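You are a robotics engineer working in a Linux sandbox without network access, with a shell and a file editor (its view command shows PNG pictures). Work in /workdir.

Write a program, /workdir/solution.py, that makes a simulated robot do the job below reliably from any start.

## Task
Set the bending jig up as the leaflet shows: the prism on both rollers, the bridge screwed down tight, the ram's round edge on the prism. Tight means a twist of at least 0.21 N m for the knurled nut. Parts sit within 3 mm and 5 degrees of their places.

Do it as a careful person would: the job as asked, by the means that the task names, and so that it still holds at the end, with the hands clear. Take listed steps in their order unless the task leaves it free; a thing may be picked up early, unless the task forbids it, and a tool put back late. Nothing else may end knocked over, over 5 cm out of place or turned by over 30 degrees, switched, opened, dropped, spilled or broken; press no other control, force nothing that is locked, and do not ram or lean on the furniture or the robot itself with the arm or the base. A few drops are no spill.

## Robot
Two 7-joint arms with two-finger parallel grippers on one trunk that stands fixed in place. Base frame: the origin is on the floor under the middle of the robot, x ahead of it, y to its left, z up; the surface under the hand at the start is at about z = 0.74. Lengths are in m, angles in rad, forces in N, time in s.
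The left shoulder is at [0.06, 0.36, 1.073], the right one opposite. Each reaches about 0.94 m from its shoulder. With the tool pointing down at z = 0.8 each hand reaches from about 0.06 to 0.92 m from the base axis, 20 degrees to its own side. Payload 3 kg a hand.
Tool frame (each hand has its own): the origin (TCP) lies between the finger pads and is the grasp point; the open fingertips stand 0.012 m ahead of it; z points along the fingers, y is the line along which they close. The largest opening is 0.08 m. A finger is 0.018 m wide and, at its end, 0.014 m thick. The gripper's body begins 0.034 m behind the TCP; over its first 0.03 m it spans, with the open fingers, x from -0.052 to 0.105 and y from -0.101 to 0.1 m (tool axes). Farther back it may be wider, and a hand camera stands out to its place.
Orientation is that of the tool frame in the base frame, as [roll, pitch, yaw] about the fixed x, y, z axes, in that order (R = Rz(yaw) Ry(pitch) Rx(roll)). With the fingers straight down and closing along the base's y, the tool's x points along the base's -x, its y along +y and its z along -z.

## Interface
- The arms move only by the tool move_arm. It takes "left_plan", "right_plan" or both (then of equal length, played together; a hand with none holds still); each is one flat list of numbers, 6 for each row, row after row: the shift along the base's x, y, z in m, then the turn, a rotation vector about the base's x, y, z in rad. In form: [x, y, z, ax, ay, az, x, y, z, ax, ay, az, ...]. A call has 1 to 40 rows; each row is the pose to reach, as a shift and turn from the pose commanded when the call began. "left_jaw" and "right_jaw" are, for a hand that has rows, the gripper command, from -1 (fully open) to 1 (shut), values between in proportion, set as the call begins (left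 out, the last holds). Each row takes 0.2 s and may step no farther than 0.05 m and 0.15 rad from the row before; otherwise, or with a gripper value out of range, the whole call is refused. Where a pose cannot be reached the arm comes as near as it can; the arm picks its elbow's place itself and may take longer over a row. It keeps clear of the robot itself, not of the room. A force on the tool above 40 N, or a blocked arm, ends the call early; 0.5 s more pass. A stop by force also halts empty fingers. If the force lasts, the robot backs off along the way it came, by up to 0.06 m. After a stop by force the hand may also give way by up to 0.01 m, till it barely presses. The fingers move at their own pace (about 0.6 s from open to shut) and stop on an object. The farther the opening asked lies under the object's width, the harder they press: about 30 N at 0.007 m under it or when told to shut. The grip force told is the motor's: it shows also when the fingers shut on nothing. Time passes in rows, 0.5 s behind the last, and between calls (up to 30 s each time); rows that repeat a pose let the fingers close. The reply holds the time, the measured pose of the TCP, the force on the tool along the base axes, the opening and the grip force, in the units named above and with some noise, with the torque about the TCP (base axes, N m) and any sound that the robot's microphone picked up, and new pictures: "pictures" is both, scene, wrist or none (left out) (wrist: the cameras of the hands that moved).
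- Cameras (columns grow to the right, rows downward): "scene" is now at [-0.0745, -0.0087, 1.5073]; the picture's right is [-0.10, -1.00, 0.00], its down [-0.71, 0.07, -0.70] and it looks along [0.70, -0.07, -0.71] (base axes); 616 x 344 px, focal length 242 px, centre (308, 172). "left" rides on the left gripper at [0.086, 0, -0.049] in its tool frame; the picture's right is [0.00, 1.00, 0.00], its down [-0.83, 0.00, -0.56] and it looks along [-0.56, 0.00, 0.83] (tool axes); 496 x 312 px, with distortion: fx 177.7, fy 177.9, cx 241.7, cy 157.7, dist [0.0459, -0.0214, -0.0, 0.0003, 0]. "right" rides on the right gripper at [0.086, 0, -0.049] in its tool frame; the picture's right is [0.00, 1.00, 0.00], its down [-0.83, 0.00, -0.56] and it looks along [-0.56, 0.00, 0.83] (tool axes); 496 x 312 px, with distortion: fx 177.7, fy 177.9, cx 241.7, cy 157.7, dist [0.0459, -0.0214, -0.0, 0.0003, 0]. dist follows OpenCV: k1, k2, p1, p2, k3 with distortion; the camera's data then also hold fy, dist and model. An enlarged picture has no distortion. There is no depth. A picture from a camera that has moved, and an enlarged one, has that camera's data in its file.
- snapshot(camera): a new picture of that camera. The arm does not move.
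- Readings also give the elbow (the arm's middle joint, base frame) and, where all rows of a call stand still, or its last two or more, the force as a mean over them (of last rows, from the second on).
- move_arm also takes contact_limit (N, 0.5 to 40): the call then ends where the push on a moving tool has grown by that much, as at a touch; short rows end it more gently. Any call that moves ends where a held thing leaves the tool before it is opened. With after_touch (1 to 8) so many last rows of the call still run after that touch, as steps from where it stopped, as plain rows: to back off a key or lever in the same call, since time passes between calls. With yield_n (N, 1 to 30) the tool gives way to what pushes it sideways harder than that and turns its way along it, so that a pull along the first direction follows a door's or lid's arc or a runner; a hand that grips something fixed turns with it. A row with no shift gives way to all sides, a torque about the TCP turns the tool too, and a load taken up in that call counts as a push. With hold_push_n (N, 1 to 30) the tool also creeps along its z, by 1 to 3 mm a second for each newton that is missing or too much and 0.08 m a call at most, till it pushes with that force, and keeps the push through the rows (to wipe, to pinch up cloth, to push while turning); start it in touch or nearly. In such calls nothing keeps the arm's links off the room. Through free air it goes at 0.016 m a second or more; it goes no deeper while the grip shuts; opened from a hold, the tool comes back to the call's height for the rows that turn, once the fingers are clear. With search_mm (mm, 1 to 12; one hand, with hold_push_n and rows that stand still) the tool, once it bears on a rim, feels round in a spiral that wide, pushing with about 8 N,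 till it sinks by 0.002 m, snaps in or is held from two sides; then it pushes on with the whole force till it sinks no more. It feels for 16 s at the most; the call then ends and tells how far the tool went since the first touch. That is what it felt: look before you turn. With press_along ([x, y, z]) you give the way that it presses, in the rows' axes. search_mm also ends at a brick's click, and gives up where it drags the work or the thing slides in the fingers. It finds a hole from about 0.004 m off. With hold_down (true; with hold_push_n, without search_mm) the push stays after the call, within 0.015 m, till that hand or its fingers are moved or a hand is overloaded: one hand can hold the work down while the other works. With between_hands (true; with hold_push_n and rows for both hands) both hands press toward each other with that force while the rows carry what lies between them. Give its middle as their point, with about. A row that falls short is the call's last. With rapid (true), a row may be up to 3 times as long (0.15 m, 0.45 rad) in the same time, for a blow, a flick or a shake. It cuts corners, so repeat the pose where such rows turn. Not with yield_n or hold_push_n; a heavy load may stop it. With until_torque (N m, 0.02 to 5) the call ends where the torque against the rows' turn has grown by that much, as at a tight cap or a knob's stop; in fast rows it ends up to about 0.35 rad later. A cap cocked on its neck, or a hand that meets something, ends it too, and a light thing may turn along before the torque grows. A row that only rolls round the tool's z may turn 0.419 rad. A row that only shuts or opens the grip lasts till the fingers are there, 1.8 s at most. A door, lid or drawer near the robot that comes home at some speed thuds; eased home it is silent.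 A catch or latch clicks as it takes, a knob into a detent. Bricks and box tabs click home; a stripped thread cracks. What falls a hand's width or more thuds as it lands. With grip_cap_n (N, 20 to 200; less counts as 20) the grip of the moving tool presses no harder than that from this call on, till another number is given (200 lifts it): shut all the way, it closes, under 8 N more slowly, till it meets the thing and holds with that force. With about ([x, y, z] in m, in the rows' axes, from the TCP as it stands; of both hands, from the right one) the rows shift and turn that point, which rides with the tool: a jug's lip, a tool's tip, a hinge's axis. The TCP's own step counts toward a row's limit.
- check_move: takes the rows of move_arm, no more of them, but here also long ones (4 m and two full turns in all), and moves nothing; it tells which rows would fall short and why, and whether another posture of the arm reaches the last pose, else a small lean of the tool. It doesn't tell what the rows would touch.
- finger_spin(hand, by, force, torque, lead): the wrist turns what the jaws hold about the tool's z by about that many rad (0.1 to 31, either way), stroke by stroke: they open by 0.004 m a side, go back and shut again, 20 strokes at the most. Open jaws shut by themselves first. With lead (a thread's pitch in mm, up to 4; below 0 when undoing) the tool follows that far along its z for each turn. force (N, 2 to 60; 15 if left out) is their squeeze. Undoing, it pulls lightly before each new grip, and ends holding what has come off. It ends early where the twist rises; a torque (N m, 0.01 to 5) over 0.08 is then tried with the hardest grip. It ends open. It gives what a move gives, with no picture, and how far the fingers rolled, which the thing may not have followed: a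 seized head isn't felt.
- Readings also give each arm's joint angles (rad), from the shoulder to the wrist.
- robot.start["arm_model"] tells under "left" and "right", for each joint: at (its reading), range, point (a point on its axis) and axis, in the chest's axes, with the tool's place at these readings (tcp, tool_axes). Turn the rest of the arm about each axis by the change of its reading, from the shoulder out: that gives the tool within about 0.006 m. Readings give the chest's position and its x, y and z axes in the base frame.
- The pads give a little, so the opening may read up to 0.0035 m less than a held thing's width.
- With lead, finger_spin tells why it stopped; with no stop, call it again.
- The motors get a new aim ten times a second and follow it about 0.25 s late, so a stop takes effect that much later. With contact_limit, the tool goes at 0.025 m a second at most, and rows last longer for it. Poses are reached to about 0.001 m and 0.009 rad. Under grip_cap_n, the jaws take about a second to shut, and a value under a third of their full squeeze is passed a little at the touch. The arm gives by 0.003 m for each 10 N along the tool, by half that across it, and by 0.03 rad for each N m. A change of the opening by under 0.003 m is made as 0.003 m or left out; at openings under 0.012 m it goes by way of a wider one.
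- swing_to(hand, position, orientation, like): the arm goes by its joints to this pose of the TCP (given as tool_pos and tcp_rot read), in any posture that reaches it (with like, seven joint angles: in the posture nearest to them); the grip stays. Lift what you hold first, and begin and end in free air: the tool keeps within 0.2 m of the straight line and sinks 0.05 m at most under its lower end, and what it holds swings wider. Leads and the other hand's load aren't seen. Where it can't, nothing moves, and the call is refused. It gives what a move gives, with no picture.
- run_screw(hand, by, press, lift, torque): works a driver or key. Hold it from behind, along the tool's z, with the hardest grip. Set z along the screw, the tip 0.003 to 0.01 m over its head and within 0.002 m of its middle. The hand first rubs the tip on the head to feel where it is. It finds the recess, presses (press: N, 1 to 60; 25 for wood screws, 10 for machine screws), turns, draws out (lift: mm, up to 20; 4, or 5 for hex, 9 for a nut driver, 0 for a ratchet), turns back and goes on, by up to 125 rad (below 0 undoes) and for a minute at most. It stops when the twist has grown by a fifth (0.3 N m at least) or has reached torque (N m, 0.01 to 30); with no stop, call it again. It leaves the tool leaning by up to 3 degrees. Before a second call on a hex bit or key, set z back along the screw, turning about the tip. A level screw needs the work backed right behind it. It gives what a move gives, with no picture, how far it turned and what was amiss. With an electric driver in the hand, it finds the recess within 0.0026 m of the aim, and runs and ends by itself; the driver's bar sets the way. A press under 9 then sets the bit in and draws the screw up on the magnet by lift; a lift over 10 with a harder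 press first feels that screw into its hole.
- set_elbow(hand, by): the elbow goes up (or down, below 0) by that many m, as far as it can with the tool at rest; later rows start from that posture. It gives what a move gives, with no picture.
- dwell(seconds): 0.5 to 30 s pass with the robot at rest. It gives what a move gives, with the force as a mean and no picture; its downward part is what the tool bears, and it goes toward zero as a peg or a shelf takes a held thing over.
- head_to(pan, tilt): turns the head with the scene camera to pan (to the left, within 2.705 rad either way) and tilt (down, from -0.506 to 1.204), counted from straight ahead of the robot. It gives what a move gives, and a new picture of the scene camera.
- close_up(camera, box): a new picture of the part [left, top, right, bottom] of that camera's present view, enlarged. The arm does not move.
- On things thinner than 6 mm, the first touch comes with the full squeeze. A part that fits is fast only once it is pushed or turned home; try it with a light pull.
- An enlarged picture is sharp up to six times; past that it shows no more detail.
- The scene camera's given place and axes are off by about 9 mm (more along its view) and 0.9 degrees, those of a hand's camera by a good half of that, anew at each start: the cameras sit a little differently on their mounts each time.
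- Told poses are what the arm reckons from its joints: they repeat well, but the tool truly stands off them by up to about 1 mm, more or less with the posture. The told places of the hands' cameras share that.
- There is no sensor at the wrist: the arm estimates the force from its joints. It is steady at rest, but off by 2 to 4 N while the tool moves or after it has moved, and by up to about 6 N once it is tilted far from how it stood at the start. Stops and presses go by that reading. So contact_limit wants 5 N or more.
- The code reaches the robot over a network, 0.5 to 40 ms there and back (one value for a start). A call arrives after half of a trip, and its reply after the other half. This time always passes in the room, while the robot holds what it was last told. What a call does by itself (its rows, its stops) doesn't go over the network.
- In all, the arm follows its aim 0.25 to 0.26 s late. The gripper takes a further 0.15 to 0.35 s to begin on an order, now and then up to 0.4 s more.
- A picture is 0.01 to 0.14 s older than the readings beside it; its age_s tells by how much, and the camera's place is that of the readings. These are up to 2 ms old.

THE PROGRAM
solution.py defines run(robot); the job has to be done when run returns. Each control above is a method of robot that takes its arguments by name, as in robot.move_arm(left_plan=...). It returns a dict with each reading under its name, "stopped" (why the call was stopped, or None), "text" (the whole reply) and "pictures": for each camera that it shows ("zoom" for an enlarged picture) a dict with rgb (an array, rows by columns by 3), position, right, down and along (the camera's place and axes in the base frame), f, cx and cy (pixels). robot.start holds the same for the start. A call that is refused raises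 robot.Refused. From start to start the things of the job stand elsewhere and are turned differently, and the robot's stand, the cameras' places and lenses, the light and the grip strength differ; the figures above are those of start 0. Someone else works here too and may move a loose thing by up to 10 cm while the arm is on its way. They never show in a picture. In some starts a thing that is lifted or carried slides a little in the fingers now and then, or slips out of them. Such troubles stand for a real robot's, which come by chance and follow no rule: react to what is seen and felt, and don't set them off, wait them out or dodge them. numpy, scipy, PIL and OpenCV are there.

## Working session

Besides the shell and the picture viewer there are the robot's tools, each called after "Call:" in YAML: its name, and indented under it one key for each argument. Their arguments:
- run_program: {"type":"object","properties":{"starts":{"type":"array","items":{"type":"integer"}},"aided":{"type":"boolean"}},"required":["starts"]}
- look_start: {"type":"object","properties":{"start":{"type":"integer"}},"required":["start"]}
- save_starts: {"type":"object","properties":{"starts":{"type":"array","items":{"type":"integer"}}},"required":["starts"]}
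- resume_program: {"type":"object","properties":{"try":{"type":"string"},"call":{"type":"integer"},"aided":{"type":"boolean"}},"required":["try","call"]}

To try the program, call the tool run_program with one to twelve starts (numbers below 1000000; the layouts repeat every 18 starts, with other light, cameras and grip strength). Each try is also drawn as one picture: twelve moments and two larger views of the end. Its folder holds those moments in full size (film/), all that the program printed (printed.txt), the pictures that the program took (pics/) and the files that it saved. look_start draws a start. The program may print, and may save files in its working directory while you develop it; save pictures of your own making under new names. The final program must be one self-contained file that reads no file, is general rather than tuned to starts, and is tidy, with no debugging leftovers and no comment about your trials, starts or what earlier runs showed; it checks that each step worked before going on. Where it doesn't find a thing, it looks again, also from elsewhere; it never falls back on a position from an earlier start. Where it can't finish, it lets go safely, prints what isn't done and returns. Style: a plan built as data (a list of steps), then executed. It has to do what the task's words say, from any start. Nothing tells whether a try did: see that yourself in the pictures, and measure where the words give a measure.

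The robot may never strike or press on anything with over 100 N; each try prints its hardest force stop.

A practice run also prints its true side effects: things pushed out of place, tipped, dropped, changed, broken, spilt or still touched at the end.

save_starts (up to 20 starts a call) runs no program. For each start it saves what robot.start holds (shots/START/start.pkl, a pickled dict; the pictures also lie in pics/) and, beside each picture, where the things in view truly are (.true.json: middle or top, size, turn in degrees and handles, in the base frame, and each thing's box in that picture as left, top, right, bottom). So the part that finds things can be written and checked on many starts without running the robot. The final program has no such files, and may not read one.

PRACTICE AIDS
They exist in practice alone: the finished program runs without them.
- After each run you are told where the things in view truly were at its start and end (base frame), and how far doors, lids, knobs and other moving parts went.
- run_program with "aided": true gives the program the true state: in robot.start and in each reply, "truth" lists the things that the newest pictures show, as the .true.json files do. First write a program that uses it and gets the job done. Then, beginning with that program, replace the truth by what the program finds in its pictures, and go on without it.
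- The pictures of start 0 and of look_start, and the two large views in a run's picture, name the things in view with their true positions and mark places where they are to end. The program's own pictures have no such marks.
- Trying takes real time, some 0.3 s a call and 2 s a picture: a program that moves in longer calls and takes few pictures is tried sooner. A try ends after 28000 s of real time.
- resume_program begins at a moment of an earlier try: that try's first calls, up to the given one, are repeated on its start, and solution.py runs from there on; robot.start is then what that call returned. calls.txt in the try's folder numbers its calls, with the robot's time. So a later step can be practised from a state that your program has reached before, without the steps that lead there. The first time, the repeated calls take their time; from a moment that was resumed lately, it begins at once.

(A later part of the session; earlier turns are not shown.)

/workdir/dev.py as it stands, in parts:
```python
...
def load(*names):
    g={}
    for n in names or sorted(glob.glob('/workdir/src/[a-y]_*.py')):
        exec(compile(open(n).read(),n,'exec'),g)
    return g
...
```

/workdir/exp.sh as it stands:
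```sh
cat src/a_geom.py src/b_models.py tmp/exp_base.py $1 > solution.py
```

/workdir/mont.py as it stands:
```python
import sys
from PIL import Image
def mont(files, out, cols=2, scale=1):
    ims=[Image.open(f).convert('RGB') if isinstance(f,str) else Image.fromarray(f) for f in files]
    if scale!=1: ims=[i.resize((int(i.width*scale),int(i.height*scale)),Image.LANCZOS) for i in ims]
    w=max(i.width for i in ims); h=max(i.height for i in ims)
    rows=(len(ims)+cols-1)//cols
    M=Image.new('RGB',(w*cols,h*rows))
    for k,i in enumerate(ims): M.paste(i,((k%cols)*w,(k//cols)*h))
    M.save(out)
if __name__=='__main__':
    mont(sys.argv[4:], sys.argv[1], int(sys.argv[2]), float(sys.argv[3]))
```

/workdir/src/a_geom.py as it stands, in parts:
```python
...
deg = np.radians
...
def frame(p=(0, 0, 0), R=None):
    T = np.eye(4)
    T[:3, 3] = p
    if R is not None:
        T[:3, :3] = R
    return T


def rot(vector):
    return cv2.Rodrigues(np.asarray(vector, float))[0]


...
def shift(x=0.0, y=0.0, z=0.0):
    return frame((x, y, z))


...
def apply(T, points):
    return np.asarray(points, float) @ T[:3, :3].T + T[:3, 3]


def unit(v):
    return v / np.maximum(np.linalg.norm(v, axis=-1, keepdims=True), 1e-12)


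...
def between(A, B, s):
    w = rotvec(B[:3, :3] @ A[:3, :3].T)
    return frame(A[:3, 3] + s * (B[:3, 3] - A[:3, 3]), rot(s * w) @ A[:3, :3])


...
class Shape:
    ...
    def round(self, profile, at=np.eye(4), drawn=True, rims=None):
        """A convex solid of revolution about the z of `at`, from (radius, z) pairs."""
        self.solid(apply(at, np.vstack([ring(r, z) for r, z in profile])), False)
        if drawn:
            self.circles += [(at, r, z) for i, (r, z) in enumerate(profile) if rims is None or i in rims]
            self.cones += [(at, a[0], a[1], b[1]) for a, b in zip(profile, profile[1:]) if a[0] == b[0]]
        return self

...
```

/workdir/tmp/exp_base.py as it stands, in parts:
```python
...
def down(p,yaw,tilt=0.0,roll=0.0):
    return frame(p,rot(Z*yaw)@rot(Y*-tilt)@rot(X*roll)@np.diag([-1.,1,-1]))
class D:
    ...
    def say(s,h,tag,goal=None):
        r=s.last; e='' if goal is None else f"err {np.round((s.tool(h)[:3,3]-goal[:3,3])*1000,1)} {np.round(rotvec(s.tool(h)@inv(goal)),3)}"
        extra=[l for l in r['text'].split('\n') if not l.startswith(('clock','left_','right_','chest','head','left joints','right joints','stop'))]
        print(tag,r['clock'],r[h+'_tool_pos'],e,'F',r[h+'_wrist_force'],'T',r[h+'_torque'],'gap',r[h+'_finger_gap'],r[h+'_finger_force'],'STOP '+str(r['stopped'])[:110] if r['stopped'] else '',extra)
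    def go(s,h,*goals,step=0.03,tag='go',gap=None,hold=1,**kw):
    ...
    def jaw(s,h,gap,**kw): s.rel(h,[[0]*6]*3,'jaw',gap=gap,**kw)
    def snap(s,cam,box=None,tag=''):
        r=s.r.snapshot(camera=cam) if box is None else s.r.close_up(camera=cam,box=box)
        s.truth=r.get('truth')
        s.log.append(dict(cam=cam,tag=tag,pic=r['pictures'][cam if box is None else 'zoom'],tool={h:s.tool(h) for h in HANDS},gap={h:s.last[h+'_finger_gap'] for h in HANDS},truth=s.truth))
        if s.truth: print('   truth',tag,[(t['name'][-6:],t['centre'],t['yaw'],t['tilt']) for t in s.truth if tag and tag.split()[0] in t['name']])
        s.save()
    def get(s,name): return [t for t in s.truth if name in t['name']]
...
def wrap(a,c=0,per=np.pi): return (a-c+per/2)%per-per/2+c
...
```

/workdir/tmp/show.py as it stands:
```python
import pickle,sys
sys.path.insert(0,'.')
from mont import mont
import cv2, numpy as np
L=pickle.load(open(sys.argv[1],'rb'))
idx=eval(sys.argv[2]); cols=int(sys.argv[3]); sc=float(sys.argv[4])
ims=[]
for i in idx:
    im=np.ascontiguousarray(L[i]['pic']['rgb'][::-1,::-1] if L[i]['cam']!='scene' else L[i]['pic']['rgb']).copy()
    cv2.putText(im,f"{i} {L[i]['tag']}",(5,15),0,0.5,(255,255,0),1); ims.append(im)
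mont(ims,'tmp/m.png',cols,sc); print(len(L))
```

```bash
cd /workdir && cat > src/c_arm.py <<'E'


# ---------------------------------------------------------------- the arm's links

class Chain:
    """An arm's joints, from the model that the robot tells."""

    def __init__(self, start, hand):
        model = start["arm_model"][hand]
        chest = frame(start["chest position"], np.transpose(start["chest axes"]))
        self.at = np.array(model["at"], float)
        self.low, self.high = np.transpose(model["range"])
        self.axes = unit(np.array(model["axis"], float)) @ chest[:3, :3].T
        self.points = apply(chest, model["point"])
        self.tool = chest @ frame(model["tcp"], Rotation.from_matrix(np.transpose(model["tool_axes"])).as_matrix())
        self.shoulder = self.points[1]
        elbow, wrist, flange = self.points[3], self.points[5], apply(self.tool, -0.207 * Z)
        back = self.axes[4] * np.sign(self.axes[4] @ (elbow - wrist))
        balls = [(3, elbow, 0.085), (5, flange, 0.055), (5, wrist, 0.055), (5, apply(self.tool, -0.24 * Z), 0.05)]
        balls += [(4, wrist + s * back, 0.065) for s in (0.17, 0.24, 0.31)]
        balls += [(4, wrist + s * back + k * self.axes[5], 0.05) for s in (0, 0.08) for k in (-0.07, 0.07)]
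        self.links, self.centres, self.radii = (np.array(v) for v in zip(*balls))

    def moves(self, q):
        """How each link has moved from the model's posture."""
        moves, T = [], np.eye(4)
        for axis, point, angle in zip(self.axes, self.points, q - self.at):
            R = rot(axis * angle)
            T = T @ frame(point - R @ point, R)
            moves.append(T)
        return np.array(moves)

    def pose(self, q):
        return self.moves(q)[-1] @ self.tool

    def balls(self, q):
        moves = self.moves(q)[self.links]
        return np.einsum("nij,nj->ni", moves[:, :3, :3], self.centres) + moves[:, :3, 3]

    def slack(self, q):
        return np.minimum(q - self.low, self.high - q)

    def solve(self, q, goal, rounds=12, ease=0.0):
        """The joints nearest to q for a pose of the tool, or None; `ease` draws them away from their stops."""
        q = np.array(q, float)
        for i in range(rounds):
            moves = self.moves(q)
            T = moves[-1] @ self.tool
            error = np.r_[goal[:3, 3] - T[:3, 3], 0.3 * cv2.Rodrigues(goal[:3, :3] @ T[:3, :3].T)[0].ravel()]
            easing = ease and i < rounds - 8
            if np.linalg.norm(error) < 2e-4 and not easing:
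                return q
            axes = np.einsum("nij,nj->ni", moves[:, :3, :3], self.axes)
            points = np.einsum("nij,nj->ni", moves[:, :3, :3], self.points) + moves[:, :3, 3]
            J = np.hstack([np.cross(axes, T[:3, 3] - points), 0.3 * axes]).T
            drift = ease * (np.exp(2 * (self.low - q)) - np.exp(2 * (q - self.high))) if easing else np.zeros(7)
            for _ in range(2):
                step = drift + J.T @ np.linalg.solve(J @ J.T + 1e-4 * np.eye(6), error - J @ drift)
                stuck = (self.slack(q) < 1e-6) & (self.slack(q + step) < 0)
                if not stuck.any():
                    break
                J[:, stuck] = 0
            q = np.clip(q + step / max(1, np.abs(step).max() / 0.4), self.low, self.high)
        return None

    def follow(self, q, poses):
        """The joints along a row of poses, or None where the arm can't keep to it."""
        path = []
        for pose in poses:
            last, q = q, self.solve(q, pose)
            if q is None or np.abs(q - last).max() > 0.6:
                return None
            path.append(q)
        return path
E
cat > tmp/kin2.py <<'E'
import sys; sys.path.insert(0,'.')
from dev import *
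import time
np.set_printoptions(precision=3,suppress=True,linewidth=200)
G=load(); g=type('g',(),G)
st=pickle.load(open('shots/10/start.pkl','rb'))
C={h:g.Chain(st,h) for h in g.HANDS}
for f in ('runs/006_start10/qlog.pkl','runs/007_start10/qlog.pkl'):
    for h,q0,P,q1 in pickle.load(open(f,'rb')):
        t=time.time();p=C[h].follow(np.array(q0),P); t=time.time()-t
        if np.abs(np.array(q1)-q0).max()>0.15:
            print(h,len(P),np.array(q1),'dq',np.array(q1)-q0,'err',None if p is None else p[-1]-q1, round(t/len(P)*1000,2))
E
OMP_NUM_THREADS=1 python tmp/kin2.py
```

```text
left 7 [ 0.147  0.447  0.082  2.08  -0.063  0.621  0.044] dq [-0.029  0.335  0.     0.008 -0.053 -0.337 -0.22 ] err [ 0.    -0.001 -0.001  0.001  0.003 -0.004 -0.001] 0.35
left 7 [ 0.164  0.637  0.059  2.046 -0.086  0.459  0.063] dq [ 0.017  0.19  -0.023 -0.034 -0.023 -0.162  0.019] err [-0.004  0.001  0.004 -0.004  0.002  0.005 -0.004] 0.3
left 6 [ 0.141  0.349  0.091  2.077 -0.054  0.719  0.04 ] dq [-0.014 -0.288  0.025  0.031  0.026  0.263 -0.016] err [-0.004 -0.001  0.003  0.001  0.005 -0.001 -0.005] 0.32
left 11 [ 0.52   0.749  0.12   1.405 -0.094  0.988  0.653] dq [ 0.379  0.4    0.029 -0.672 -0.04   0.269  0.613] err [ 0.002  0.004  0.001 -0.01  -0.004  0.012  0.01 ] 0.35
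left 8 [ 0.536  0.925  0.099  1.375 -0.106  0.848  0.675] dq [ 0.016  0.176 -0.021 -0.03  -0.012 -0.14   0.022] err [-0.003 -0.001  0.004  0.004 -0.004 -0.004 -0.006] 0.22
left 5 [ 0.525  0.738  0.115  1.391 -0.091  1.016  0.651] dq [-0.009 -0.159  0.012  0.007  0.014  0.149 -0.016] err [ 0.001  0.001  0.001 -0.    -0.001  0.001  0.009] 0.31
left 13 [ 0.054  0.45   0.07   2.077 -0.058  0.611 -0.059] dq [-0.471 -0.288 -0.045  0.686  0.033 -0.405 -0.71 ] err [-0.004  0.     0.004 -0.004  0.003  0.009 -0.006] 0.36
left 7 [ 0.068  0.641  0.052  2.033 -0.077  0.468 -0.045] dq [ 0.014  0.191 -0.018 -0.044 -0.019 -0.143  0.014] err [-0.005  0.001  0.004 -0.     0.002  0.    -0.007] 0.35
left 6 [ 0.042  0.353  0.084  2.07  -0.035  0.719 -0.084] dq [-0.024 -0.289  0.03   0.04   0.042  0.244 -0.033] err [ 0.002 -0.    -0.002 -0.001 -0.008  0.002  0.01 ] 0.34
left 10 [ 0.391  0.586  0.117  1.681 -0.086  0.88   0.543] dq [ 0.349  0.233  0.033 -0.389 -0.051  0.161  0.627] err [-0.002 -0.001  0.002  0.002  0.001 -0.002 -0.001] 0.35
left 9 [ 0.405  0.771  0.096  1.669 -0.105  0.709  0.553] dq [ 0.014  0.185 -0.021 -0.012 -0.019 -0.171  0.01 ] err [-0.003 -0.001  0.003  0.    -0.002 -0.002  0.002] 0.23
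left 5 [ 0.393  0.567  0.113  1.682 -0.08   0.895  0.539] dq [-0.01  -0.175  0.014  0.006  0.021  0.165 -0.013] err [-0.002  0.003  0.003 -0.002 -0.     0.001  0.   ] 0.33
left 16 [ 0.03  -0.38  -0.134  2.665 -0.061  0.855 -0.059] dq [-0.363 -0.947 -0.247  0.983  0.019 -0.04  -0.598] err [-0.001  0.     0.    -0.001 -0.004  0.001  0.007] 0.37
right 10 [ 0.159  0.129  0.171  2.56  -0.051  0.456 -0.88 ] dq [ 0.061  0.024  0.133  0.588 -0.046 -0.61  -1.018] err [ 0.001  0.001 -0.002 -0.001  0.001 -0.001 -0.004] 0.36
right 8 [ 0.155  0.34   0.15   2.519 -0.122  0.305 -0.852] dq [-0.004  0.211 -0.021 -0.041 -0.071 -0.151  0.028] err [ 0.06   0.084 -0.062 -0.01  -0.051 -0.092  0.06 ] 0.35
right 5 [ 0.141  0.023  0.195  2.553 -0.012  0.571 -0.913] dq [-0.035 -0.286  0.059  0.015  0.124  0.273 -0.098] err [-0.012 -0.001  0.011  0.001  0.003 -0.006 -0.001] 0.32
right 9 [ 0.272  0.569  0.246  1.689 -0.168  0.902 -0.983] dq [ 0.131  0.546  0.051 -0.864 -0.156  0.331 -0.07 ] err [ 0.    -0.     0.    -0.001  0.     0.003 -0.003] 0.36
right 7 [ 0.291  0.719  0.218  1.693 -0.211  0.75  -0.956] dq [ 0.019  0.15  -0.028  0.004 -0.043 -0.152  0.027] err [ 0.002  0.    -0.002 -0.002  0.003  0.004 -0.006] 0.33
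right 10 [ 0.265  0.56   0.258  1.674 -0.171  0.934 -0.981] dq [-0.03  -0.203  0.047 -0.01   0.051  0.218 -0.023] err [ 0.    -0.006 -0.003  0.011  0.004 -0.01  -0.005] 0.23
right 14 [ 0.346  0.342 -0.045  2.021  0.017  0.778  0.464] dq [ 0.081 -0.218 -0.303  0.347  0.188 -0.156  1.445] err [ 0.005  0.001 -0.007  0.001  0.009 -0.001 -0.006] 0.25
right 13 [ 0.349  0.67  -0.044  1.99   0.063  0.483  0.431] dq [ 0.003  0.328  0.001 -0.031  0.046 -0.295 -0.033] err [-0.017  0.015  0.015 -0.006 -0.023 -0.01   0.017] 0.26
right 7 [ 0.367  0.346 -0.066  2.016  0.028  0.787  0.456] dq [ 0.02  -0.324 -0.024  0.026 -0.035  0.305  0.025] err [-0.001 -0.002 -0.001  0.005  0.004 -0.009 -0.002] 0.34
right 7 [ 0.511  0.6    0.023  1.607 -0.017  0.934  0.546] dq [ 0.144  0.254  0.089 -0.409 -0.045  0.147  0.09 ] err [ 0.003  0.002 -0.004 -0.003  0.004  0.002 -0.009] 0.34
right 14 [ 0.192 -0.225 -0.169  2.517 -0.047  0.852  0.056] dq [-0.314 -0.801 -0.197  0.925 -0.033 -0.125 -0.48 ] err [ 0.015 -0.004 -0.015  0.002 -0.008 -0.004  0.009] 0.35
right 10 [ 0.197  0.01   0.166  2.569 -0.005  0.559 -0.888] dq [ 0.099 -0.095  0.128  0.597  0.    -0.507 -1.026] err [-0.     0.004  0.001 -0.004  0.001  0.004 -0.002] 0.37
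right 5 [ 0.168  0.021  0.168  2.555  0.002  0.564 -0.929] dq [-0.038 -0.286  0.058  0.017  0.128  0.262 -0.098] err [-0.003  0.001  0.003 -0.    -0.009  0.001  0.014] 0.33
right 9 [ 0.291  0.567  0.225  1.691 -0.155  0.902 -0.986] dq [ 0.123  0.546  0.057 -0.864 -0.157  0.338 -0.057] err [ 0.003 -0.001 -0.005 -0.002  0.005  0.002 -0.01 ] 0.35
right 7 [ 0.307  0.717  0.201  1.691 -0.194  0.752 -0.97 ] dq [ 0.016  0.15  -0.024  0.    -0.039 -0.15   0.016] err [ 0.001 -0.    -0.002  0.     0.003  0.    -0.002] 0.31
right 10 [ 0.279  0.553  0.239  1.686 -0.157  0.922 -0.991] dq [-0.033 -0.206  0.045  0.002  0.047  0.205 -0.028] err [ 0.004 -0.001 -0.004 -0.001  0.003  0.    -0.003] 0.21
right 14 [ 0.363  0.342 -0.063  2.023  0.028  0.775  0.45 ] dq [ 0.084 -0.211 -0.302  0.337  0.185 -0.147  1.441] err [ 0.008  0.001 -0.01  -0.001  0.008  0.003  0.002] 0.23
right 12 [ 0.368  0.668 -0.063  1.988  0.082  0.49   0.428] dq [ 0.005  0.326  0.    -0.035  0.054 -0.285 -0.022] err [-0.02  -0.001  0.019  0.002 -0.024 -0.005  0.008] 0.35
right 7 [ 0.384  0.342 -0.087  2.023  0.04   0.778  0.447] dq [ 0.016 -0.326 -0.024  0.035 -0.04   0.288  0.018] err [ 0.004  0.002 -0.003 -0.002  0.003  0.    -0.001] 0.33
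right 7 [ 0.524  0.592  0.007  1.599 -0.002  0.953  0.532] dq [ 0.14   0.25   0.094 -0.424 -0.042  0.175  0.085] err [ 0.005 -0.001 -0.007  0.001  0.002 -0.003 -0.002] 0.33
right 14 [ 0.218 -0.232 -0.194  2.522 -0.065  0.845  0.079] dq [-0.302 -0.801 -0.204  0.932 -0.06  -0.136 -0.452] err [ 0.009  0.002 -0.01  -0.003  0.003  0.004 -0.01 ] 0.31
left 9 [ 0.204  0.171  0.028  2.677 -0.021  0.291  0.25 ] dq [ 0.174  0.55   0.162  0.014  0.04  -0.566  0.309] err [-0.005 -0.001  0.004 -0.001  0.003  0.004 -0.002] 0.32
left 5 [ 0.218  0.394  0.009  2.63  -0.037  0.115  0.262] dq [ 0.014  0.158 -0.014 -0.037 -0.011 -0.122  0.011] err [-0.003  0.001  0.002 -0.003  0.001  0.005 -0.   ] 0.29
left 7 [ 0.194 -0.159  0.042  2.669  0.01   0.63   0.227] dq [-0.019 -0.553  0.03   0.044  0.047  0.503 -0.033] err [-0.001  0.001  0.001 -0.002  0.001  0.003 -0.001] 0.29
left 12 [ 0.436  0.508  0.176  1.752 -0.11   0.885  0.658] dq [ 0.242  0.667  0.134 -0.917 -0.12   0.255  0.431] err [-0.003  0.004  0.004 -0.004 -0.003  0.007  0.004] 0.31
```

```bash
cd /workdir && cat > tmp/kin3.py <<'E'
import sys; sys.path.insert(0,'.')
from dev import *
np.set_printoptions(precision=2,suppress=True,linewidth=200)
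G=load(); g=type('g',(),G)
st=pickle.load(open('shots/9/start.pkl','rb'))
C={h:g.Chain(st,h) for h in g.HANDS}
rng=np.random.default_rng(0)
for jig in ((0.608,-0.11),(0.608,-0.01),(0.708,0.09),(0.758,-0.01),(0.758,-0.11)):
  for h,s in (('right',1),('left',-1)):
    R=np.column_stack([g.Z,np.cross(s*g.Y,g.Z),s*g.Y]); T=g.frame((*jig,0.896),R)
    q=C[h].solve(C[h].at,T,rounds=60,ease=0.3)
    print(jig,h,q, None if q is None else (C[h].slack(q).min().round(2),C[h].balls(q)[0],C[h].balls(q)[2],(C[h].balls(q)[:,2]-C[h].radii).min().round(3)))
    for tilt in (0,):
        from_=g.frame((0.55,-0.2*s,0.95),g.rot(g.Z*-s*np.pi/2*-1)@np.diag([-1.,1,-1]))
        A=C[h].pose(C[h].at); P=[g.between(A,from_,t) for t in np.linspace(0,1,20)]+[g.between(from_,T,t) for t in np.linspace(0,1,20)]
        p=C[h].follow(C[h].at,P); print('    follow',None if p is None else (p[19],p[-1]))
E
OMP_NUM_THREADS=1 python tmp/kin3.py
```

```text
(0.608, -0.11) right [-0.18  0.67  0.29  2.01  1.53  1.39  0.48] (np.float64(1.03), array([ 0.32, -0.38,  1.27]), array([ 0.57, -0.32,  0.97]), np.float64(0.841))
    follow (array([ 0.17,  0.07,  0.15,  2.32, -0.02,  0.75, -1.24]), array([-0.05,  0.65,  0.15,  2.01,  1.59,  1.46,  0.48]))
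(0.608, -0.11) left [0.13 0.84 0.43 1.74 1.77 1.09 0.49] (np.float64(0.89), array([0.34, 0.29, 1.23]), array([0.57, 0.1 , 0.97]), np.float64(0.841))
    follow (array([ 0.23,  0.07,  0.09,  2.32, -0.01,  0.75, -1.25]), array([0.18, 0.82, 0.36, 1.75, 1.81, 1.13, 0.5 ]))
(0.608, -0.01) right [-0.06  0.73  0.38  1.93  1.65  1.25  0.48] (np.float64(1.0), array([ 0.33, -0.35,  1.26]), array([ 0.57, -0.22,  0.97]), np.float64(0.841))
    follow (array([ 0.17,  0.07,  0.15,  2.32, -0.02,  0.75, -1.24]), array([0.03, 0.71, 0.27, 1.93, 1.7 , 1.3 , 0.48]))
(0.608, -0.01) left [-0.01  0.74  0.37  1.91  1.69  1.23  0.48] (np.float64(0.99), array([0.33, 0.33, 1.26]), array([0.57, 0.2 , 0.97]), np.float64(0.841))
    follow (array([ 0.23,  0.07,  0.09,  2.32, -0.01,  0.75, -1.25]), array([0.09, 0.71, 0.25, 1.91, 1.74, 1.29, 0.49]))
(0.708, 0.09) right [0.15 1.03 0.36 1.37 1.61 1.12 0.71] (np.float64(0.7), array([ 0.36, -0.29,  1.17]), array([ 0.65, -0.12,  0.96]), np.float64(0.841))
    follow (array([ 0.17,  0.07,  0.15,  2.32, -0.02,  0.75, -1.24]), array([0.12, 1.04, 0.39, 1.37, 1.59, 1.1 , 0.71]))
(0.708, 0.09) left [-0.11  0.89  0.28  1.61  1.49  1.36  0.67] (np.float64(0.84), array([0.36, 0.37, 1.21]), array([0.65, 0.3 , 0.97]), np.float64(0.841))
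    follow (array([ 0.23,  0.07,  0.09,  2.32, -0.01,  0.75, -1.25]), array([-0.03,  0.87,  0.17,  1.61,  1.56,  1.42,  0.66]))
(0.758, -0.01) right [0.02 1.07 0.3  1.28 1.5  1.26 0.8 ] (np.float64(0.66), array([ 0.37, -0.33,  1.16]), array([ 0.7 , -0.22,  0.96]), np.float64(0.841))
    follow (array([ 0.17,  0.07,  0.15,  2.32, -0.02,  0.75, -1.24]), array([0.01, 1.08, 0.33, 1.28, 1.48, 1.25, 0.8 ]))
(0.758, -0.01) left [0.06 1.09 0.3  1.25 1.52 1.24 0.8 ] (np.float64(0.64), array([0.37, 0.32, 1.15]), array([0.69, 0.2 , 0.96]), np.float64(0.841))
    follow (array([ 0.23,  0.07,  0.09,  2.32, -0.01,  0.75, -1.25]), array([0.05, 1.09, 0.31, 1.25, 1.51, 1.24, 0.81]))
(0.758, -0.11) right [-0.12  1.02  0.27  1.37  1.43  1.39  0.78] (np.float64(0.71), array([ 0.37, -0.38,  1.17]), array([ 0.7 , -0.32,  0.96]), np.float64(0.841))
    follow (array([ 0.17,  0.07,  0.15,  2.32, -0.02,  0.75, -1.24]), array([-0.1 ,  1.01,  0.24,  1.37,  1.45,  1.4 ,  0.78]))
(0.758, -0.11) left [0.23 1.22 0.31 1.01 1.55 1.12 0.88] (np.float64(0.51), array([0.37, 0.26, 1.11]), array([0.69, 0.1 , 0.95]), np.float64(0.841))
    follow (array([ 0.23,  0.07,  0.09,  2.32, -0.01,  0.75, -1.25]), array([0.18, 1.24, 0.41, 1.01, 1.47, 1.08, 0.89]))
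```

```bash
cd /workdir && sed -i 's#src/b_models.py#src/b_models.py src/c_arm.py#' exp.sh && cat > tmp/e3.py <<'E'
def pick(d,h,name,fn,z,gap,which=lambda ts:ts[0]):
    for k in range(3):
        t=which(d.get(name)); p,yaw=fn(t)
        d.go(h,down([*p,0.86],yaw),gap=gap); d.go(h,down([*p,z],yaw),step=0.015,contact_limit=10); d.snap(h,None,name+' at')
        t2=which(d.get(name)) if d.get(name) else None
        if t2 is not None and np.linalg.norm(np.subtract(t2['centre'],t['centre']))<0.003: break
        d.go(h,down([*p,0.9],yaw)); d.snap(h,None,name+' again')
    d.jaw(h,0); return p,yaw
def bridge(d,h,J):
    p,yaw=pick(d,h,'bridge',lambda t:(t['centre'][:2],wrap(deg(t['yaw']+90))),0.757,0.06)
    d.go(h,down([*p,0.93],yaw)); P=J+[0,0,0.1043+0.017]
    d.go(h,down(P+[0,0,0.065],0)); d.go(h,down(P+[0,0,0.04],0)); d.snap(h,None,'bridge above')
    d.go(h,down(P+[0,0,-0.003],0),step=0.004,contact_limit=8,tag='touch'); d.jaw(h,0.05); d.go(h,down(P+[0,0,0.08],0),step=.015); d.snap(h,None,'bridge set')
def run(robot):
    d=D(robot); first=robot.start['truth']; J=np.array(d.get('jig')[0]['centre']); J[2]=0.74
    if abs(J[1]-0.09)<0.005:
        h='right'; d.go('left',down([0.45,0.48,1.02],0))
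        bridge(d,h,J); d.truth=first
        def f(t):
            a=deg(t['yaw']); return np.array(t['centre'][:2])+(0.062+0.0100-0.0385)*np.array([np.cos(a),np.sin(a)]), wrap(a+np.pi,np.pi/2,2*np.pi)
        d.go(h,down([0.55,-0.1,0.95],deg(60)))
        p,yaw=pick(d,h,'ram',f,0.754,0.045); d.snap(h,None,'ram gripped')
        d.go(h,down([*p,0.80],yaw),step=0.01); d.snap(h,None,'ram lifted')
        d.go(h,down([*p,0.93],yaw)); d.snap(h,None,'ram high')
        R=np.column_stack([Z,X,Y])@rot(Y*deg(6)*-1)
        T=frame(J+[0,0,0.21],R); c=Chain(robot.start,h); q=c.solve(d.last[h+'_joint angles'],T,rounds=60,ease=0.3); print('q',q)
        d.last=robot.swing_to(hand=h,position=T[:3,3].tolist(),orientation=Rotation.from_matrix(R).as_euler('xyz').tolist(),like=q.tolist()); d.say(h,'swing',T); print(d.last[h+'_joint angles'])
        d.snap(h,None,'ram turned'); d.snap('scene',[240,80,400,170],'ram turned')
        d.go(h,shift(z=-0.005)@T); d.snap(h,None,'ram above')
        d.go(h,shift(z=-0.055)@T,step=0.003,contact_limit=8); d.snap(h,None,'ram in'); d.snap('scene',[240,80,400,170],'ram in')
    elif abs(J[1]-0.04)<0.005:
        h='right'
        def f(t):
            a=wrap(deg(t['yaw'])); return np.array(t['centre'][:2])-0.03*np.array([np.cos(a),np.sin(a)]), a
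        d.go('left',down([0.45,0.48,1.02],0))
        p,yaw=pick(d,h,'prism',f,0.768,0.07); d.snap(h,None,'prism gripped')
        d.go(h,down([*p,0.80],yaw),step=0.01); d.snap(h,None,'prism lifted')
        d.go(h,down([*p,0.93],yaw)); d.snap(h,None,'prism high')
        P=J+[0,-0.03,0.044+0.028]
        d.go(h,down(P+[0,-0.15,0.13],np.pi/2));d.go(h,down(P+[0,0,0.13],np.pi/2)); d.snap(h,None,'prism over'); d.go(h,down(P+[0,0,0.02],np.pi/2),step=0.015,contact_limit=8); d.snap(h,None,'prism above'); d.snap('scene',[260,100,380,180],'prism above')
        d.go(h,down(P+[0,0,-0.013],np.pi/2),step=0.002,contact_limit=8,tag='touch'); d.snap(h,None,'prism down'); d.jaw(h,0.05); d.go(h,down(P+[0,0,0.12],np.pi/2),step=.015); d.snap(h,None,'prism set')
    else:
        d.go('left',down([0.45,0.48,1.02],0)); bridge(d,'right',J); d.go('right',down([0.45,-0.48,1.02],0)); d.truth=first
        h='left'
        p,yaw=pick(d,h,'nut',lambda t:(t['centre'][:2],0),0.7545,0.05,lambda ts:min(ts,key=lambda t:t['centre'][0]))
        d.go(h,down([*p,0.93],yaw)); P=J+[0.048,0,0.14+0.0145]; tilt=deg(10); yaw=deg(-26)
        d.go(h,down(P+[-0.1,0.05,0.03],yaw,tilt)); d.go(h,down(P+[0,0,0.02],yaw,tilt)); d.snap(h,None,'nut above'); print(d.last[h+'_joint angles'])
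        d.go(h,down(P+[0,0,-0.012],yaw,tilt),step=0.001,contact_limit=6,tag='touch'); d.jaw(h,0.042); d.snap(h,None,'nut on')
        for by in (1.0,1.0,6.0):
            d.last=robot.finger_spin(hand=h,by=by,lead=1.25,torque=0.3); d.say(h,'spin'); print(d.last[h+'_joint angles'],d.last[h+'_tcp_rot']); d.snap(h,None,'nut spun')
E
sh exp.sh tmp/e3.py
```

```text
(no output)
```

Call:
run_program:
  starts: [9,1,0]
  aided: true

```text
start 9: the program crashed; ended at 39 s after 23 calls; force stops 0; side effects: jig ram is still touched; picture: runs/008_start9/film.png
truly, at the start (base frame, m): support roller middle [0.7, 0.343, 0.761], turned -90.0 degrees; support roller middle [0.7, 0.282, 0.761], turned -90.0 degrees; concrete prism middle [0.629, -0.151, 0.76], turned 98.0 degrees; blue bridge middle [0.804, -0.114, 0.749], turned -96.0 degrees; loading ram middle [0.529, -0.093, 0.75], turned -45.0 degrees; knurled nut middle [0.587, 0.162, 0.747], turned 35.0 degrees; knurled nut middle [0.609, 0.412, 0.747], turned -28.0 degrees; wooden holder middle [0.743, -0.2, 0.754], turned -90.0 degrees; bending jig base middle [0.708, 0.09, 0.81], turned -90.0 degrees; parts board middle [0.735, 0.312, 0.75], turned -90.0 degrees
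truly, at the end (base frame, m): support roller middle [0.7, 0.343, 0.761], turned -90.0 degrees; support roller middle [0.7, 0.282, 0.761], turned -90.0 degrees; concrete prism middle [0.629, -0.151, 0.76], turned 98.0 degrees; blue bridge middle [0.708, 0.09, 0.854], turned -90.0 degrees; loading ram middle [0.529, -0.093, 0.921], turned -48.0 degrees; knurled nut middle [0.587, 0.162, 0.747], turned 35.0 degrees; knurled nut middle [0.609, 0.412, 0.747], turned -28.0 degrees; wooden holder middle [0.743, -0.2, 0.754], turned -90.0 degrees; bending jig base middle [0.708, 0.09, 0.81], turned -90.0 degrees; parts board middle [0.735, 0.312, 0.75], turned -90.0 degrees
0.9256] err [ 0.  -0.7 -0.7] [-0.003 -0.002  0.006] F [0.3, 1.2, -1.7] T [-0.1, -0.21, -0.22] gap 0.0316 31.9  []
go 16.6 [0.7077, 0.0906, 0.901] err [-0.3  0.6 -0.3] [ 0.002  0.003 -0.005] F [0.0, 1.1, -1.0] T [-0.07, -0.09, -0.28] gap 0.0316 31.9  []
   truth bridge above [('bridge', [0.707, 0.091, 0.893], -91.0, 0)]
touch 19.6 [0.7086, 0.0897, 0.8621] err [ 0.6 -0.3  3.8] [0.006 0.002 0.004] F [-0.1, 0.5, 5.5] T [0.05, -0.01, -0.07] gap 0.0316 32.6  []
jaw 21.9 [0.7086, 0.0896, 0.8621]  F [-0.3, -0.4, 0.5] T [0.07, -0.11, -0.14] gap 0.0495 0.2  []
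go 23.9 [0.7078, 0.0898, 0.9378] err [-0.2 -0.2 -3.5] [-0.004  0.    -0.004] F [-0.3, -0.3, 0.4] T [0.03, -0.1, -0.25] gap 0.0495 0.2  []
   truth bridge set [('bridge', [0.708, 0.09, 0.854], -90.0, 0)]
go 26.5 [0.5496, -0.1007, 0.9505] err [-0.4 -0.7  0.5] [-0.001 -0.006  0.003] F [-1.4, -1.0, 0.8] T [0.17, -0.26, -0.11] gap 0.0495 0.1  []
go 29.2 [0.5526, -0.116, 0.8602] err [-0.1  0.7  0.2] [-0.007 -0.    -0.002] F [-0.7, -0.2, 1.5] T [0.14, -0.06, 0.01] gap 0.0449 0.1  []
go 34.2 [0.5529, -0.1166, 0.7533] err [ 0.2  0.1 -0.7] [ 0.001  0.002 -0.004] F [0.3, 0.0, 0.8] T [-0.18, -0.09, -0.08] gap 0.0449 0.1  []
   truth ram at [('ng ram', [0.529, -0.093, 0.75], -45.0, 84)]
jaw 35.8 [0.5529, -0.1166, 0.7534]  F [0.5, 0.2, 1.0] T [-0.18, -0.09, -0.08] gap 0.0234 32.0  []
   truth ram gripped [('ng ram', [0.529, -0.093, 0.75], -44.0, 84)]
go 37.5 [0.5528, -0.1173, 0.8001] err [ 0.1 -0.6  0.1] [ 0.007 -0.002  0.005] F [0.1, 1.5, -3.6] T [-0.3, -0.19, -0.13] gap 0.0238 31.9  []
   truth ram lifted [('ng ram', [0.529, -0.094, 0.791], -44.0, 75)]
go 39.3 [0.5529, -0.1163, 0.9303] err [0.2 0.4 0.3] [-0.007  0.003 -0.004] F [0.4, -0.3, -3.8] T [0.07, 0.03, -0.33] gap 0.0238 32.2  []
   truth ram high [('ng ram', [0.529, -0.093, 0.921], -48.0, 74)]
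q None
Traceback (most recent call last):
  File "solution.py", line 603, in run
    d.last=robot.swing_to(hand=h,position=T[:3,3].tolist(),orientation=Rotation.from_matrix(R).as_euler('xyz').tolist(),like=q.tolist()); d.say(h,'swing',T); print(d.last[h+'_joint angles'])
                                                                                                                             ^^^^^^^^
AttributeError: 'NoneType' object has no attribute 'tolist'

start 1: the program ran to its end; ended at 33 s after 21 calls; force stops 0; side effects: none; picture: runs/008_start1/film.png
truly, at the start (base frame, m): support roller middle [0.655, 0.299, 0.761], turned -91.0 degrees; support roller middle [0.654, 0.238, 0.761], turned -91.0 degrees; concrete prism middle [0.817, -0.364, 0.76], turned 148.0 degrees; blue bridge middle [0.512, 0.127, 0.749], turned 4.0 degrees; loading ram middle [0.444, -0.13, 0.75], turned -117.0 degrees; knurled nut middle [0.49, 0.232, 0.747], turned 171.0 degrees; knurled nut middle [0.516, 0.337, 0.747], turned 3.0 degrees; parts board middle [0.69, 0.268, 0.75], turned -91.0 degrees; wooden holder middle [0.743, -0.25, 0.754], turned -90.0 degrees; bending jig base middle [0.708, 0.04, 0.81], turned -90.0 degrees
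truly, at the end (base frame, m): support roller middle [0.655, 0.299, 0.761], turned -91.0 degrees; support roller middle [0.654, 0.238, 0.761], turned -91.0 degrees; concrete prism middle [0.709, 0.04, 0.795], turned -90.0 degrees; blue bridge middle [0.512, 0.127, 0.749], turned 4.0 degrees; loading ram middle [0.444, -0.13, 0.75], turned -117.0 degrees; knurled nut middle [0.49, 0.232, 0.747], turned 171.0 degrees; knurled nut middle [0.516, 0.337, 0.747], turned 3.0 degrees; bending jig base middle [0.708, 0.04, 0.81], turned -90.0 degrees; leaflet middle [0.993, 0.019, 0.873], turned -95.0 degrees; wooden holder middle [0.743, -0.25, 0.754], turned -90.0 degrees; parts board middle [0.69, 0.268, 0.75], turned -91.0 degrees
go 1.9 [0.4494, 0.4806, 1.0198] err [-0.6  0.6 -0.2] [0.    0.    0.001] F [0.5, -0.1, -0.9] T [-0.01, 0.02, -0.01] gap 0.08 0.1  []
go 4.8 [0.7921, -0.3491, 0.8598] err [ 0.5 -1.  -0.2] [-0.004  0.002 -0.002] F [-1.3, -0.9, 0.6] T [0.01, -0.18, -0.07] gap 0.0699 0.1  []
go 9.2 [0.7916, -0.3476, 0.7681] err [0.  0.5 0.1] [ 0.005  0.001 -0.   ] F [0.1, 0.0, -0.3] T [0.16, -0.12, 0.01] gap 0.0699 0.1  []
   truth prism at [(' prism', [0.817, -0.364, 0.76], 148.0, 0)]
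jaw 10.7 [0.7916, -0.3476, 0.768]  F [-0.1, -0.2, -0.2] T [0.14, -0.18, -0.02] gap 0.0399 35.4  []
   truth prism gripped [(' prism', [0.818, -0.364, 0.76], 148.0, 0)]
go 12.2 [0.7913, -0.3482, 0.8004] err [-0.3 -0.1  0.4] [-0.003  0.002 -0.   ] F [-1.3, -2.0, -1.5] T [0.29, -0.12, -0.04] gap 0.0399 34.9  []
   truth prism lifted [(' prism', [0.817, -0.365, 0.792], 148.0, 0)]
go 13.9 [0.7918, -0.3477, 0.9294] err [ 0.2  0.4 -0.6] [-0.004 -0.005 -0.002] F [-1.0, -1.1, 0.2] T [0.25, 0.01, -0.1] gap 0.0399 34.9  []
   truth prism high [(' prism', [0.818, -0.364, 0.922], 148.0, 0)]
go 17.8 [0.7079, -0.1403, 0.9425] err [-0.1 -0.3  0.5] [-0.003  0.004  0.002] F [-1.6, -0.8, -2.2] T [0.07, -0.2, 0.02] gap 0.0399 35.1  []
go 19.8 [0.7074, 0.0099, 0.9414] err [-0.6 -0.1 -0.6] [ 0.004 -0.004 -0.   ] F [-0.4, -1.2, 1.1] T [0.12, -0.13, -0.17] gap 0.0399 34.9  []
   truth prism over [(' prism', [0.708, 0.04, 0.934], -90.0, 0)]
go 24.9 [0.7083, 0.0101, 0.8327] err [0.3 0.1 0.7] [ 0.002  0.005 -0.   ] F [-0.1, -1.0, -1.5] T [0.21, 0.05, -0.09] gap 0.0399 34.9  []
   truth prism above [(' prism', [0.709, 0.04, 0.825], -90.0, 0)]
   truth prism above [(' prism', [0.709, 0.04, 0.825], -90.0, 0)]
touch 29.1 [0.7084, 0.0103, 0.803] err [0.4 0.3 4. ] [-0.001  0.004  0.004] F [-0.6, -0.9, -0.3] T [0.12, -0.04, 0.04] gap 0.0399 35.0 STOP stopped in row 18 (right hand): the force on the tool changed by as much as was asked; the commanded pose now  []
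   truth prism down [(' prism', [0.709, 0.04, 0.795], -90.0, 0)]
jaw 30.6 [0.7084, 0.0102, 0.803]  F [-0.9, -1.5, 0.3] T [0.16, -0.04, 0.05] gap 0.0498 0.1  []
go 33.1 [0.7085, 0.0098, 0.9317] err [ 0.5 -0.2 -0.3] [-0.001  0.004  0.004] F [-0.3, -0.8, 0.5] T [0.11, -0.06, 0.03] gap 0.0498 0.1  []
   truth prism set [(' prism', [0.709, 0.04, 0.795], -90.0, 0)]

start 0: the program ran to its end; ended at 58 s after 31 calls; force stops 0; side effects: none; picture: runs/008_start0/film.png
truly, at the start (base frame, m): support roller middle [0.646, 0.282, 0.761], turned -101.0 degrees; support roller middle [0.635, 0.222, 0.761], turned -101.0 degrees; concrete prism middle [0.63, -0.34, 0.76], turned 69.0 degrees; blue bridge middle [0.751, -0.205, 0.749], turned 106.0 degrees; loading ram middle [0.535, -0.081, 0.75], turned -71.0 degrees; knurled nut middle [0.53, 0.081, 0.747], turned -88.0 degrees; knurled nut middle [0.815, 0.137, 0.747], turned 62.0 degrees; parts board middle [0.675, 0.245, 0.75], turned -101.0 degrees; wooden holder middle [0.793, -0.3, 0.754], turned -90.0 degrees; bending jig base middle [0.758, -0.01, 0.81], turned -90.0 degrees
truly, at the end (base frame, m): support roller middle [0.635, 0.222, 0.761], turned -101.0 degrees; concrete prism middle [0.629, -0.341, 0.76], turned 70.0 degrees; blue bridge middle [0.758, -0.01, 0.854], turned 90.0 degrees; loading ram middle [0.535, -0.081, 0.75], turned -71.0 degrees; knurled nut middle [0.647, -0.231, 0.747], turned 16.0 degrees; knurled nut middle [0.815, 0.137, 0.747], turned 62.0 degrees; bending jig base middle [0.758, -0.01, 0.81], turned -90.0 degrees; leaflet middle [0.997, 0.013, 0.873], turned -104.0 degrees; wooden holder middle [0.793, -0.3, 0.754], turned -90.0 degrees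; parts board middle [0.675, 0.245, 0.75], turned -101.0 degrees
2] F [0.0, 0.2, 0.2] T [-0.06, 0.3, 0.1] gap 0.05 0.1  []
go 36.5 [0.5295, 0.0815, 0.7546] err [-0.5  0.5  0.1] [-0.001 -0.     0.002] F [0.0, -1.7, 1.8] T [0.18, 0.17, 0.15] gap 0.05 0.0  []
   truth nut at [('ed nut', [0.53, 0.081, 0.747], -88.0, 0), ('ed nut', [0.815, 0.137, 0.747], 62.0, 0)]
jaw 38.0 [0.5295, 0.0815, 0.7548]  F [-0.1, -1.5, 2.3] T [0.17, 0.22, 0.14] gap 0.0272 29.9  []
go 39.9 [0.5297, 0.081, 0.9297] err [-0.3  0.  -0.3] [-0.001 -0.     0.002] F [0.4, -0.2, -0.4] T [0.06, 0.14, -0.08] gap 0.0272 30.3  []
go 42.0 [0.7071, 0.0395, 0.925] err [ 1.1 -0.5  0.5] [-0.002 -0.005 -0.002] F [0.0, -0.2, -1.2] T [-0.16, 0.1, -0.09] gap 0.0273 30.6  []
go 43.6 [0.805, -0.0098, 0.9133] err [-1.   0.2 -1.2] [-0.001  0.002 -0.002] F [-0.7, -1.3, -0.6] T [0.12, 0.02, 0.07] gap 0.0273 29.8  []
   truth nut above [('ed nut', [0.807, -0.011, 0.906], -114.0, 10), ('ed nut', [0.815, 0.137, 0.747], 62.0, 0)]
[0.384, 1.105, 0.169, 0.785, -0.168, 1.087, 0.058]
touch 48.9 [0.8058, -0.0104, 0.8954] err [-0.2 -0.4 12.9] [-0.001  0.002 -0.002] F [-0.8, -0.9, 1.0] T [0.12, -0.01, 0.16] gap 0.0273 30.1 STOP stopped in row 23 (left hand): the force on the tool changed by as much as was asked; the commanded pose now l []
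jaw 50.4 [0.8058, -0.0104, 0.8954]  F [-0.5, -0.7, 0.8] T [0.13, -0.01, 0.16] gap 0.0423 0.1  ['heard: thud']
   truth nut on [('ed nut', [0.647, -0.242, 0.751], -12.0, 40), ('ed nut', [0.815, 0.137, 0.747], 62.0, 0)]
spin 54.0 [0.8057, -0.0105, 0.8954]  F [-0.6, -0.5, 0.3] T [0.07, -0.08, 0.22] gap 0.0 3.8 STOP the jaws are shut, and hold nothing ['fingers rolled: 0.0', 'strokes: 0']
[0.391, 1.138, 0.161, 0.771, -0.173, 1.073, 0.061] [3.134, 0.169, 2.686]
   truth nut spun [('ed nut', [0.647, -0.231, 0.747], 16.0, 0), ('ed nut', [0.815, 0.137, 0.747], 62.0, 0)]
spin 56.0 [0.8057, -0.0106, 0.8954]  F [-0.6, -0.5, 0.4] T [0.06, -0.08, 0.21] gap 0.0 3.3 STOP the jaws are shut, and hold nothing ['fingers rolled: 0.0', 'strokes: 0']
[0.391, 1.138, 0.161, 0.771, -0.173, 1.073, 0.061] [3.134, 0.169, 2.686]
   truth nut spun [('ed nut', [0.647, -0.231, 0.747], 16.0, 0), ('ed nut', [0.815, 0.137, 0.747], 62.0, 0)]
spin 58.0 [0.8057, -0.0105, 0.8954]  F [-0.5, -0.5, 0.3] T [0.08, -0.08, 0.21] gap 0.0 3.7 STOP the jaws are shut, and hold nothing ['fingers rolled: 0.0', 'strokes: 0']
[0.391, 1.138, 0.161, 0.771, -0.173, 1.073, 0.061] [3.134, 0.169, 2.686]
   truth nut spun [('ed nut', [0.647, -0.231, 0.747], 16.0, 0), ('ed nut', [0.815, 0.137, 0.747], 62.0, 0)]
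```

```bash
cd /workdir && python tmp/show.py runs/008_start9/log.pkl "[2,3,4,5,6]" 3 1.1
```

```text
7
```

View /workdir/tmp/m.png

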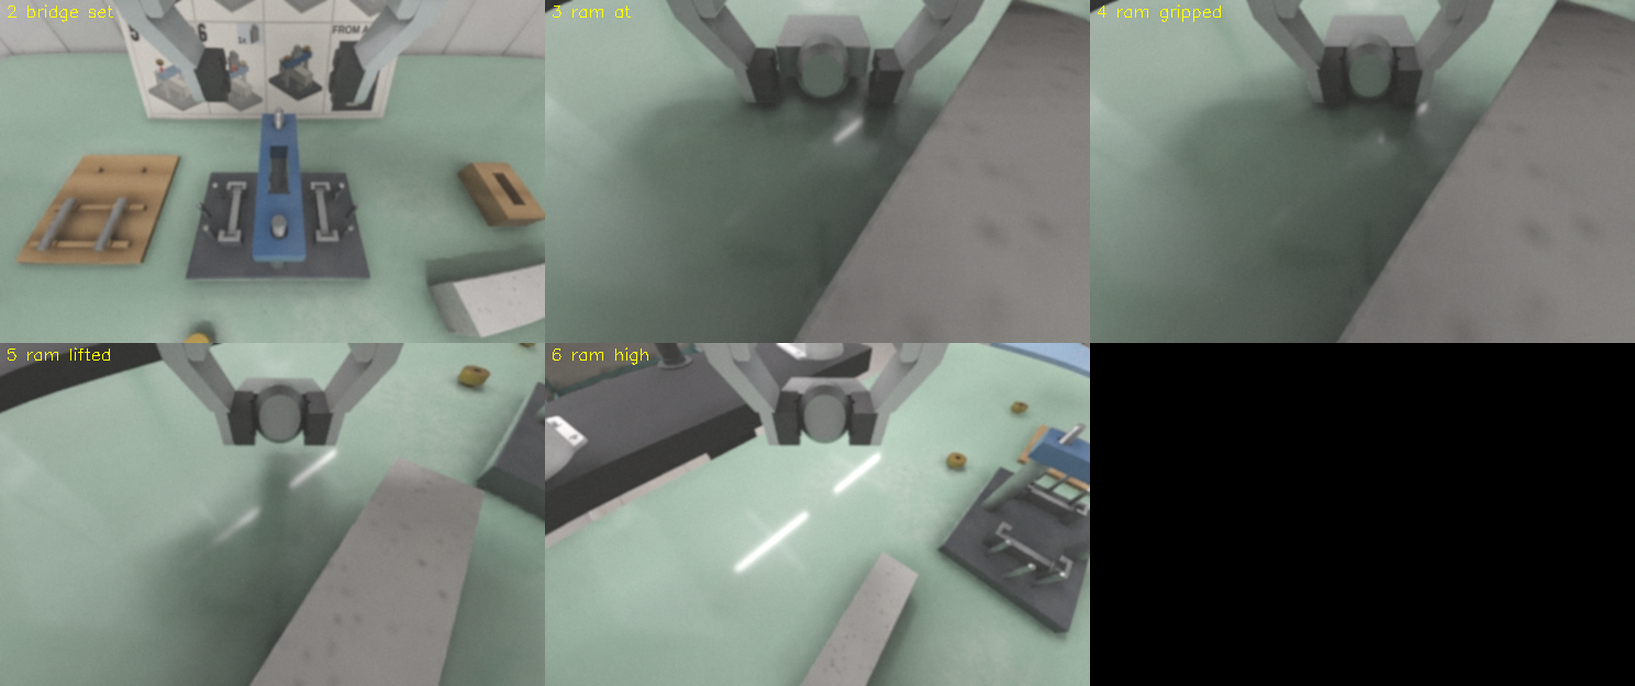

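```bash
cd /workdir && python - <<'E'
s=open('tmp/e3.py').read()
s=s.replace("(0.062+0.0100-0.0385)","(0.0608-0.0385)").replace("f,0.754,0.045)","f,0.754,0.065)")
s=s.replace("R=np.column_stack([Z,X,Y])@rot(Y*deg(6)*-1)","R=np.column_stack([Z,X,Y])@rot(Y*deg(6)*-1)")
s=s.replace("q=c.solve(d.last[h+'_joint angles'],T,rounds=60,ease=0.3)","q=c.solve([0.12, 1.04, 0.39, 1.37, 1.59, 1.1 , 0.71],T,rounds=30,ease=0.3)")
s=s.replace("d.go(h,shift(z=-0.055)@T,step=0.003,contact_limit=8); d.snap(h,None,'ram in'); d.snap('scene',[240,80,400,170],'ram in')","d.go(h,shift(z=-0.062)@T,step=0.003,contact_limit=8); d.snap(h,None,'ram in'); d.snap('scene',[240,80,400,170],'ram in'); d.jaw(h,0.051); d.snap(h,None,'ram let go')")
s=s.replace("def pick(d,h,name,fn,z,gap,which=lambda ts:ts[0]):","def pick(d,h,name,fn,z,gap,which=lambda ts:ts[0],tilt=0):").replace("d.go(h,down([*p,z],yaw),step=0.015","d.go(h,down([*p,z],yaw,tilt),step=0.015")
s=s.replace("key=lambda t:t['centre'][0]))","key=lambda t:t['centre'][0]),deg(10))").replace("0.7545,0.05,","0.7555,0.05,").replace("0.14+0.0145]","0.14+0.0155]")
s=s.replace("d.go(h,down(P+[0,0,-0.012],yaw,tilt),step=0.001,contact_limit=6,tag='touch');","""n=[t for t in d.get('nut') if t['centre'][2]>0.85][0]['centre']; P[:2]+=np.array([0.806,-0.01])-n[:2]
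        d.go(h,down(P+[0,0,-0.012],yaw,tilt),step=0.001,contact_limit=6,tag='touch');""")
s=s.replace("for by in (1.0,1.0,6.0):","for by in (1.0,1.0,6.0,31):")
open('tmp/e3.py','w').write(s)
E
sh exp.sh tmp/e3.py
```

```text
(no output)
```

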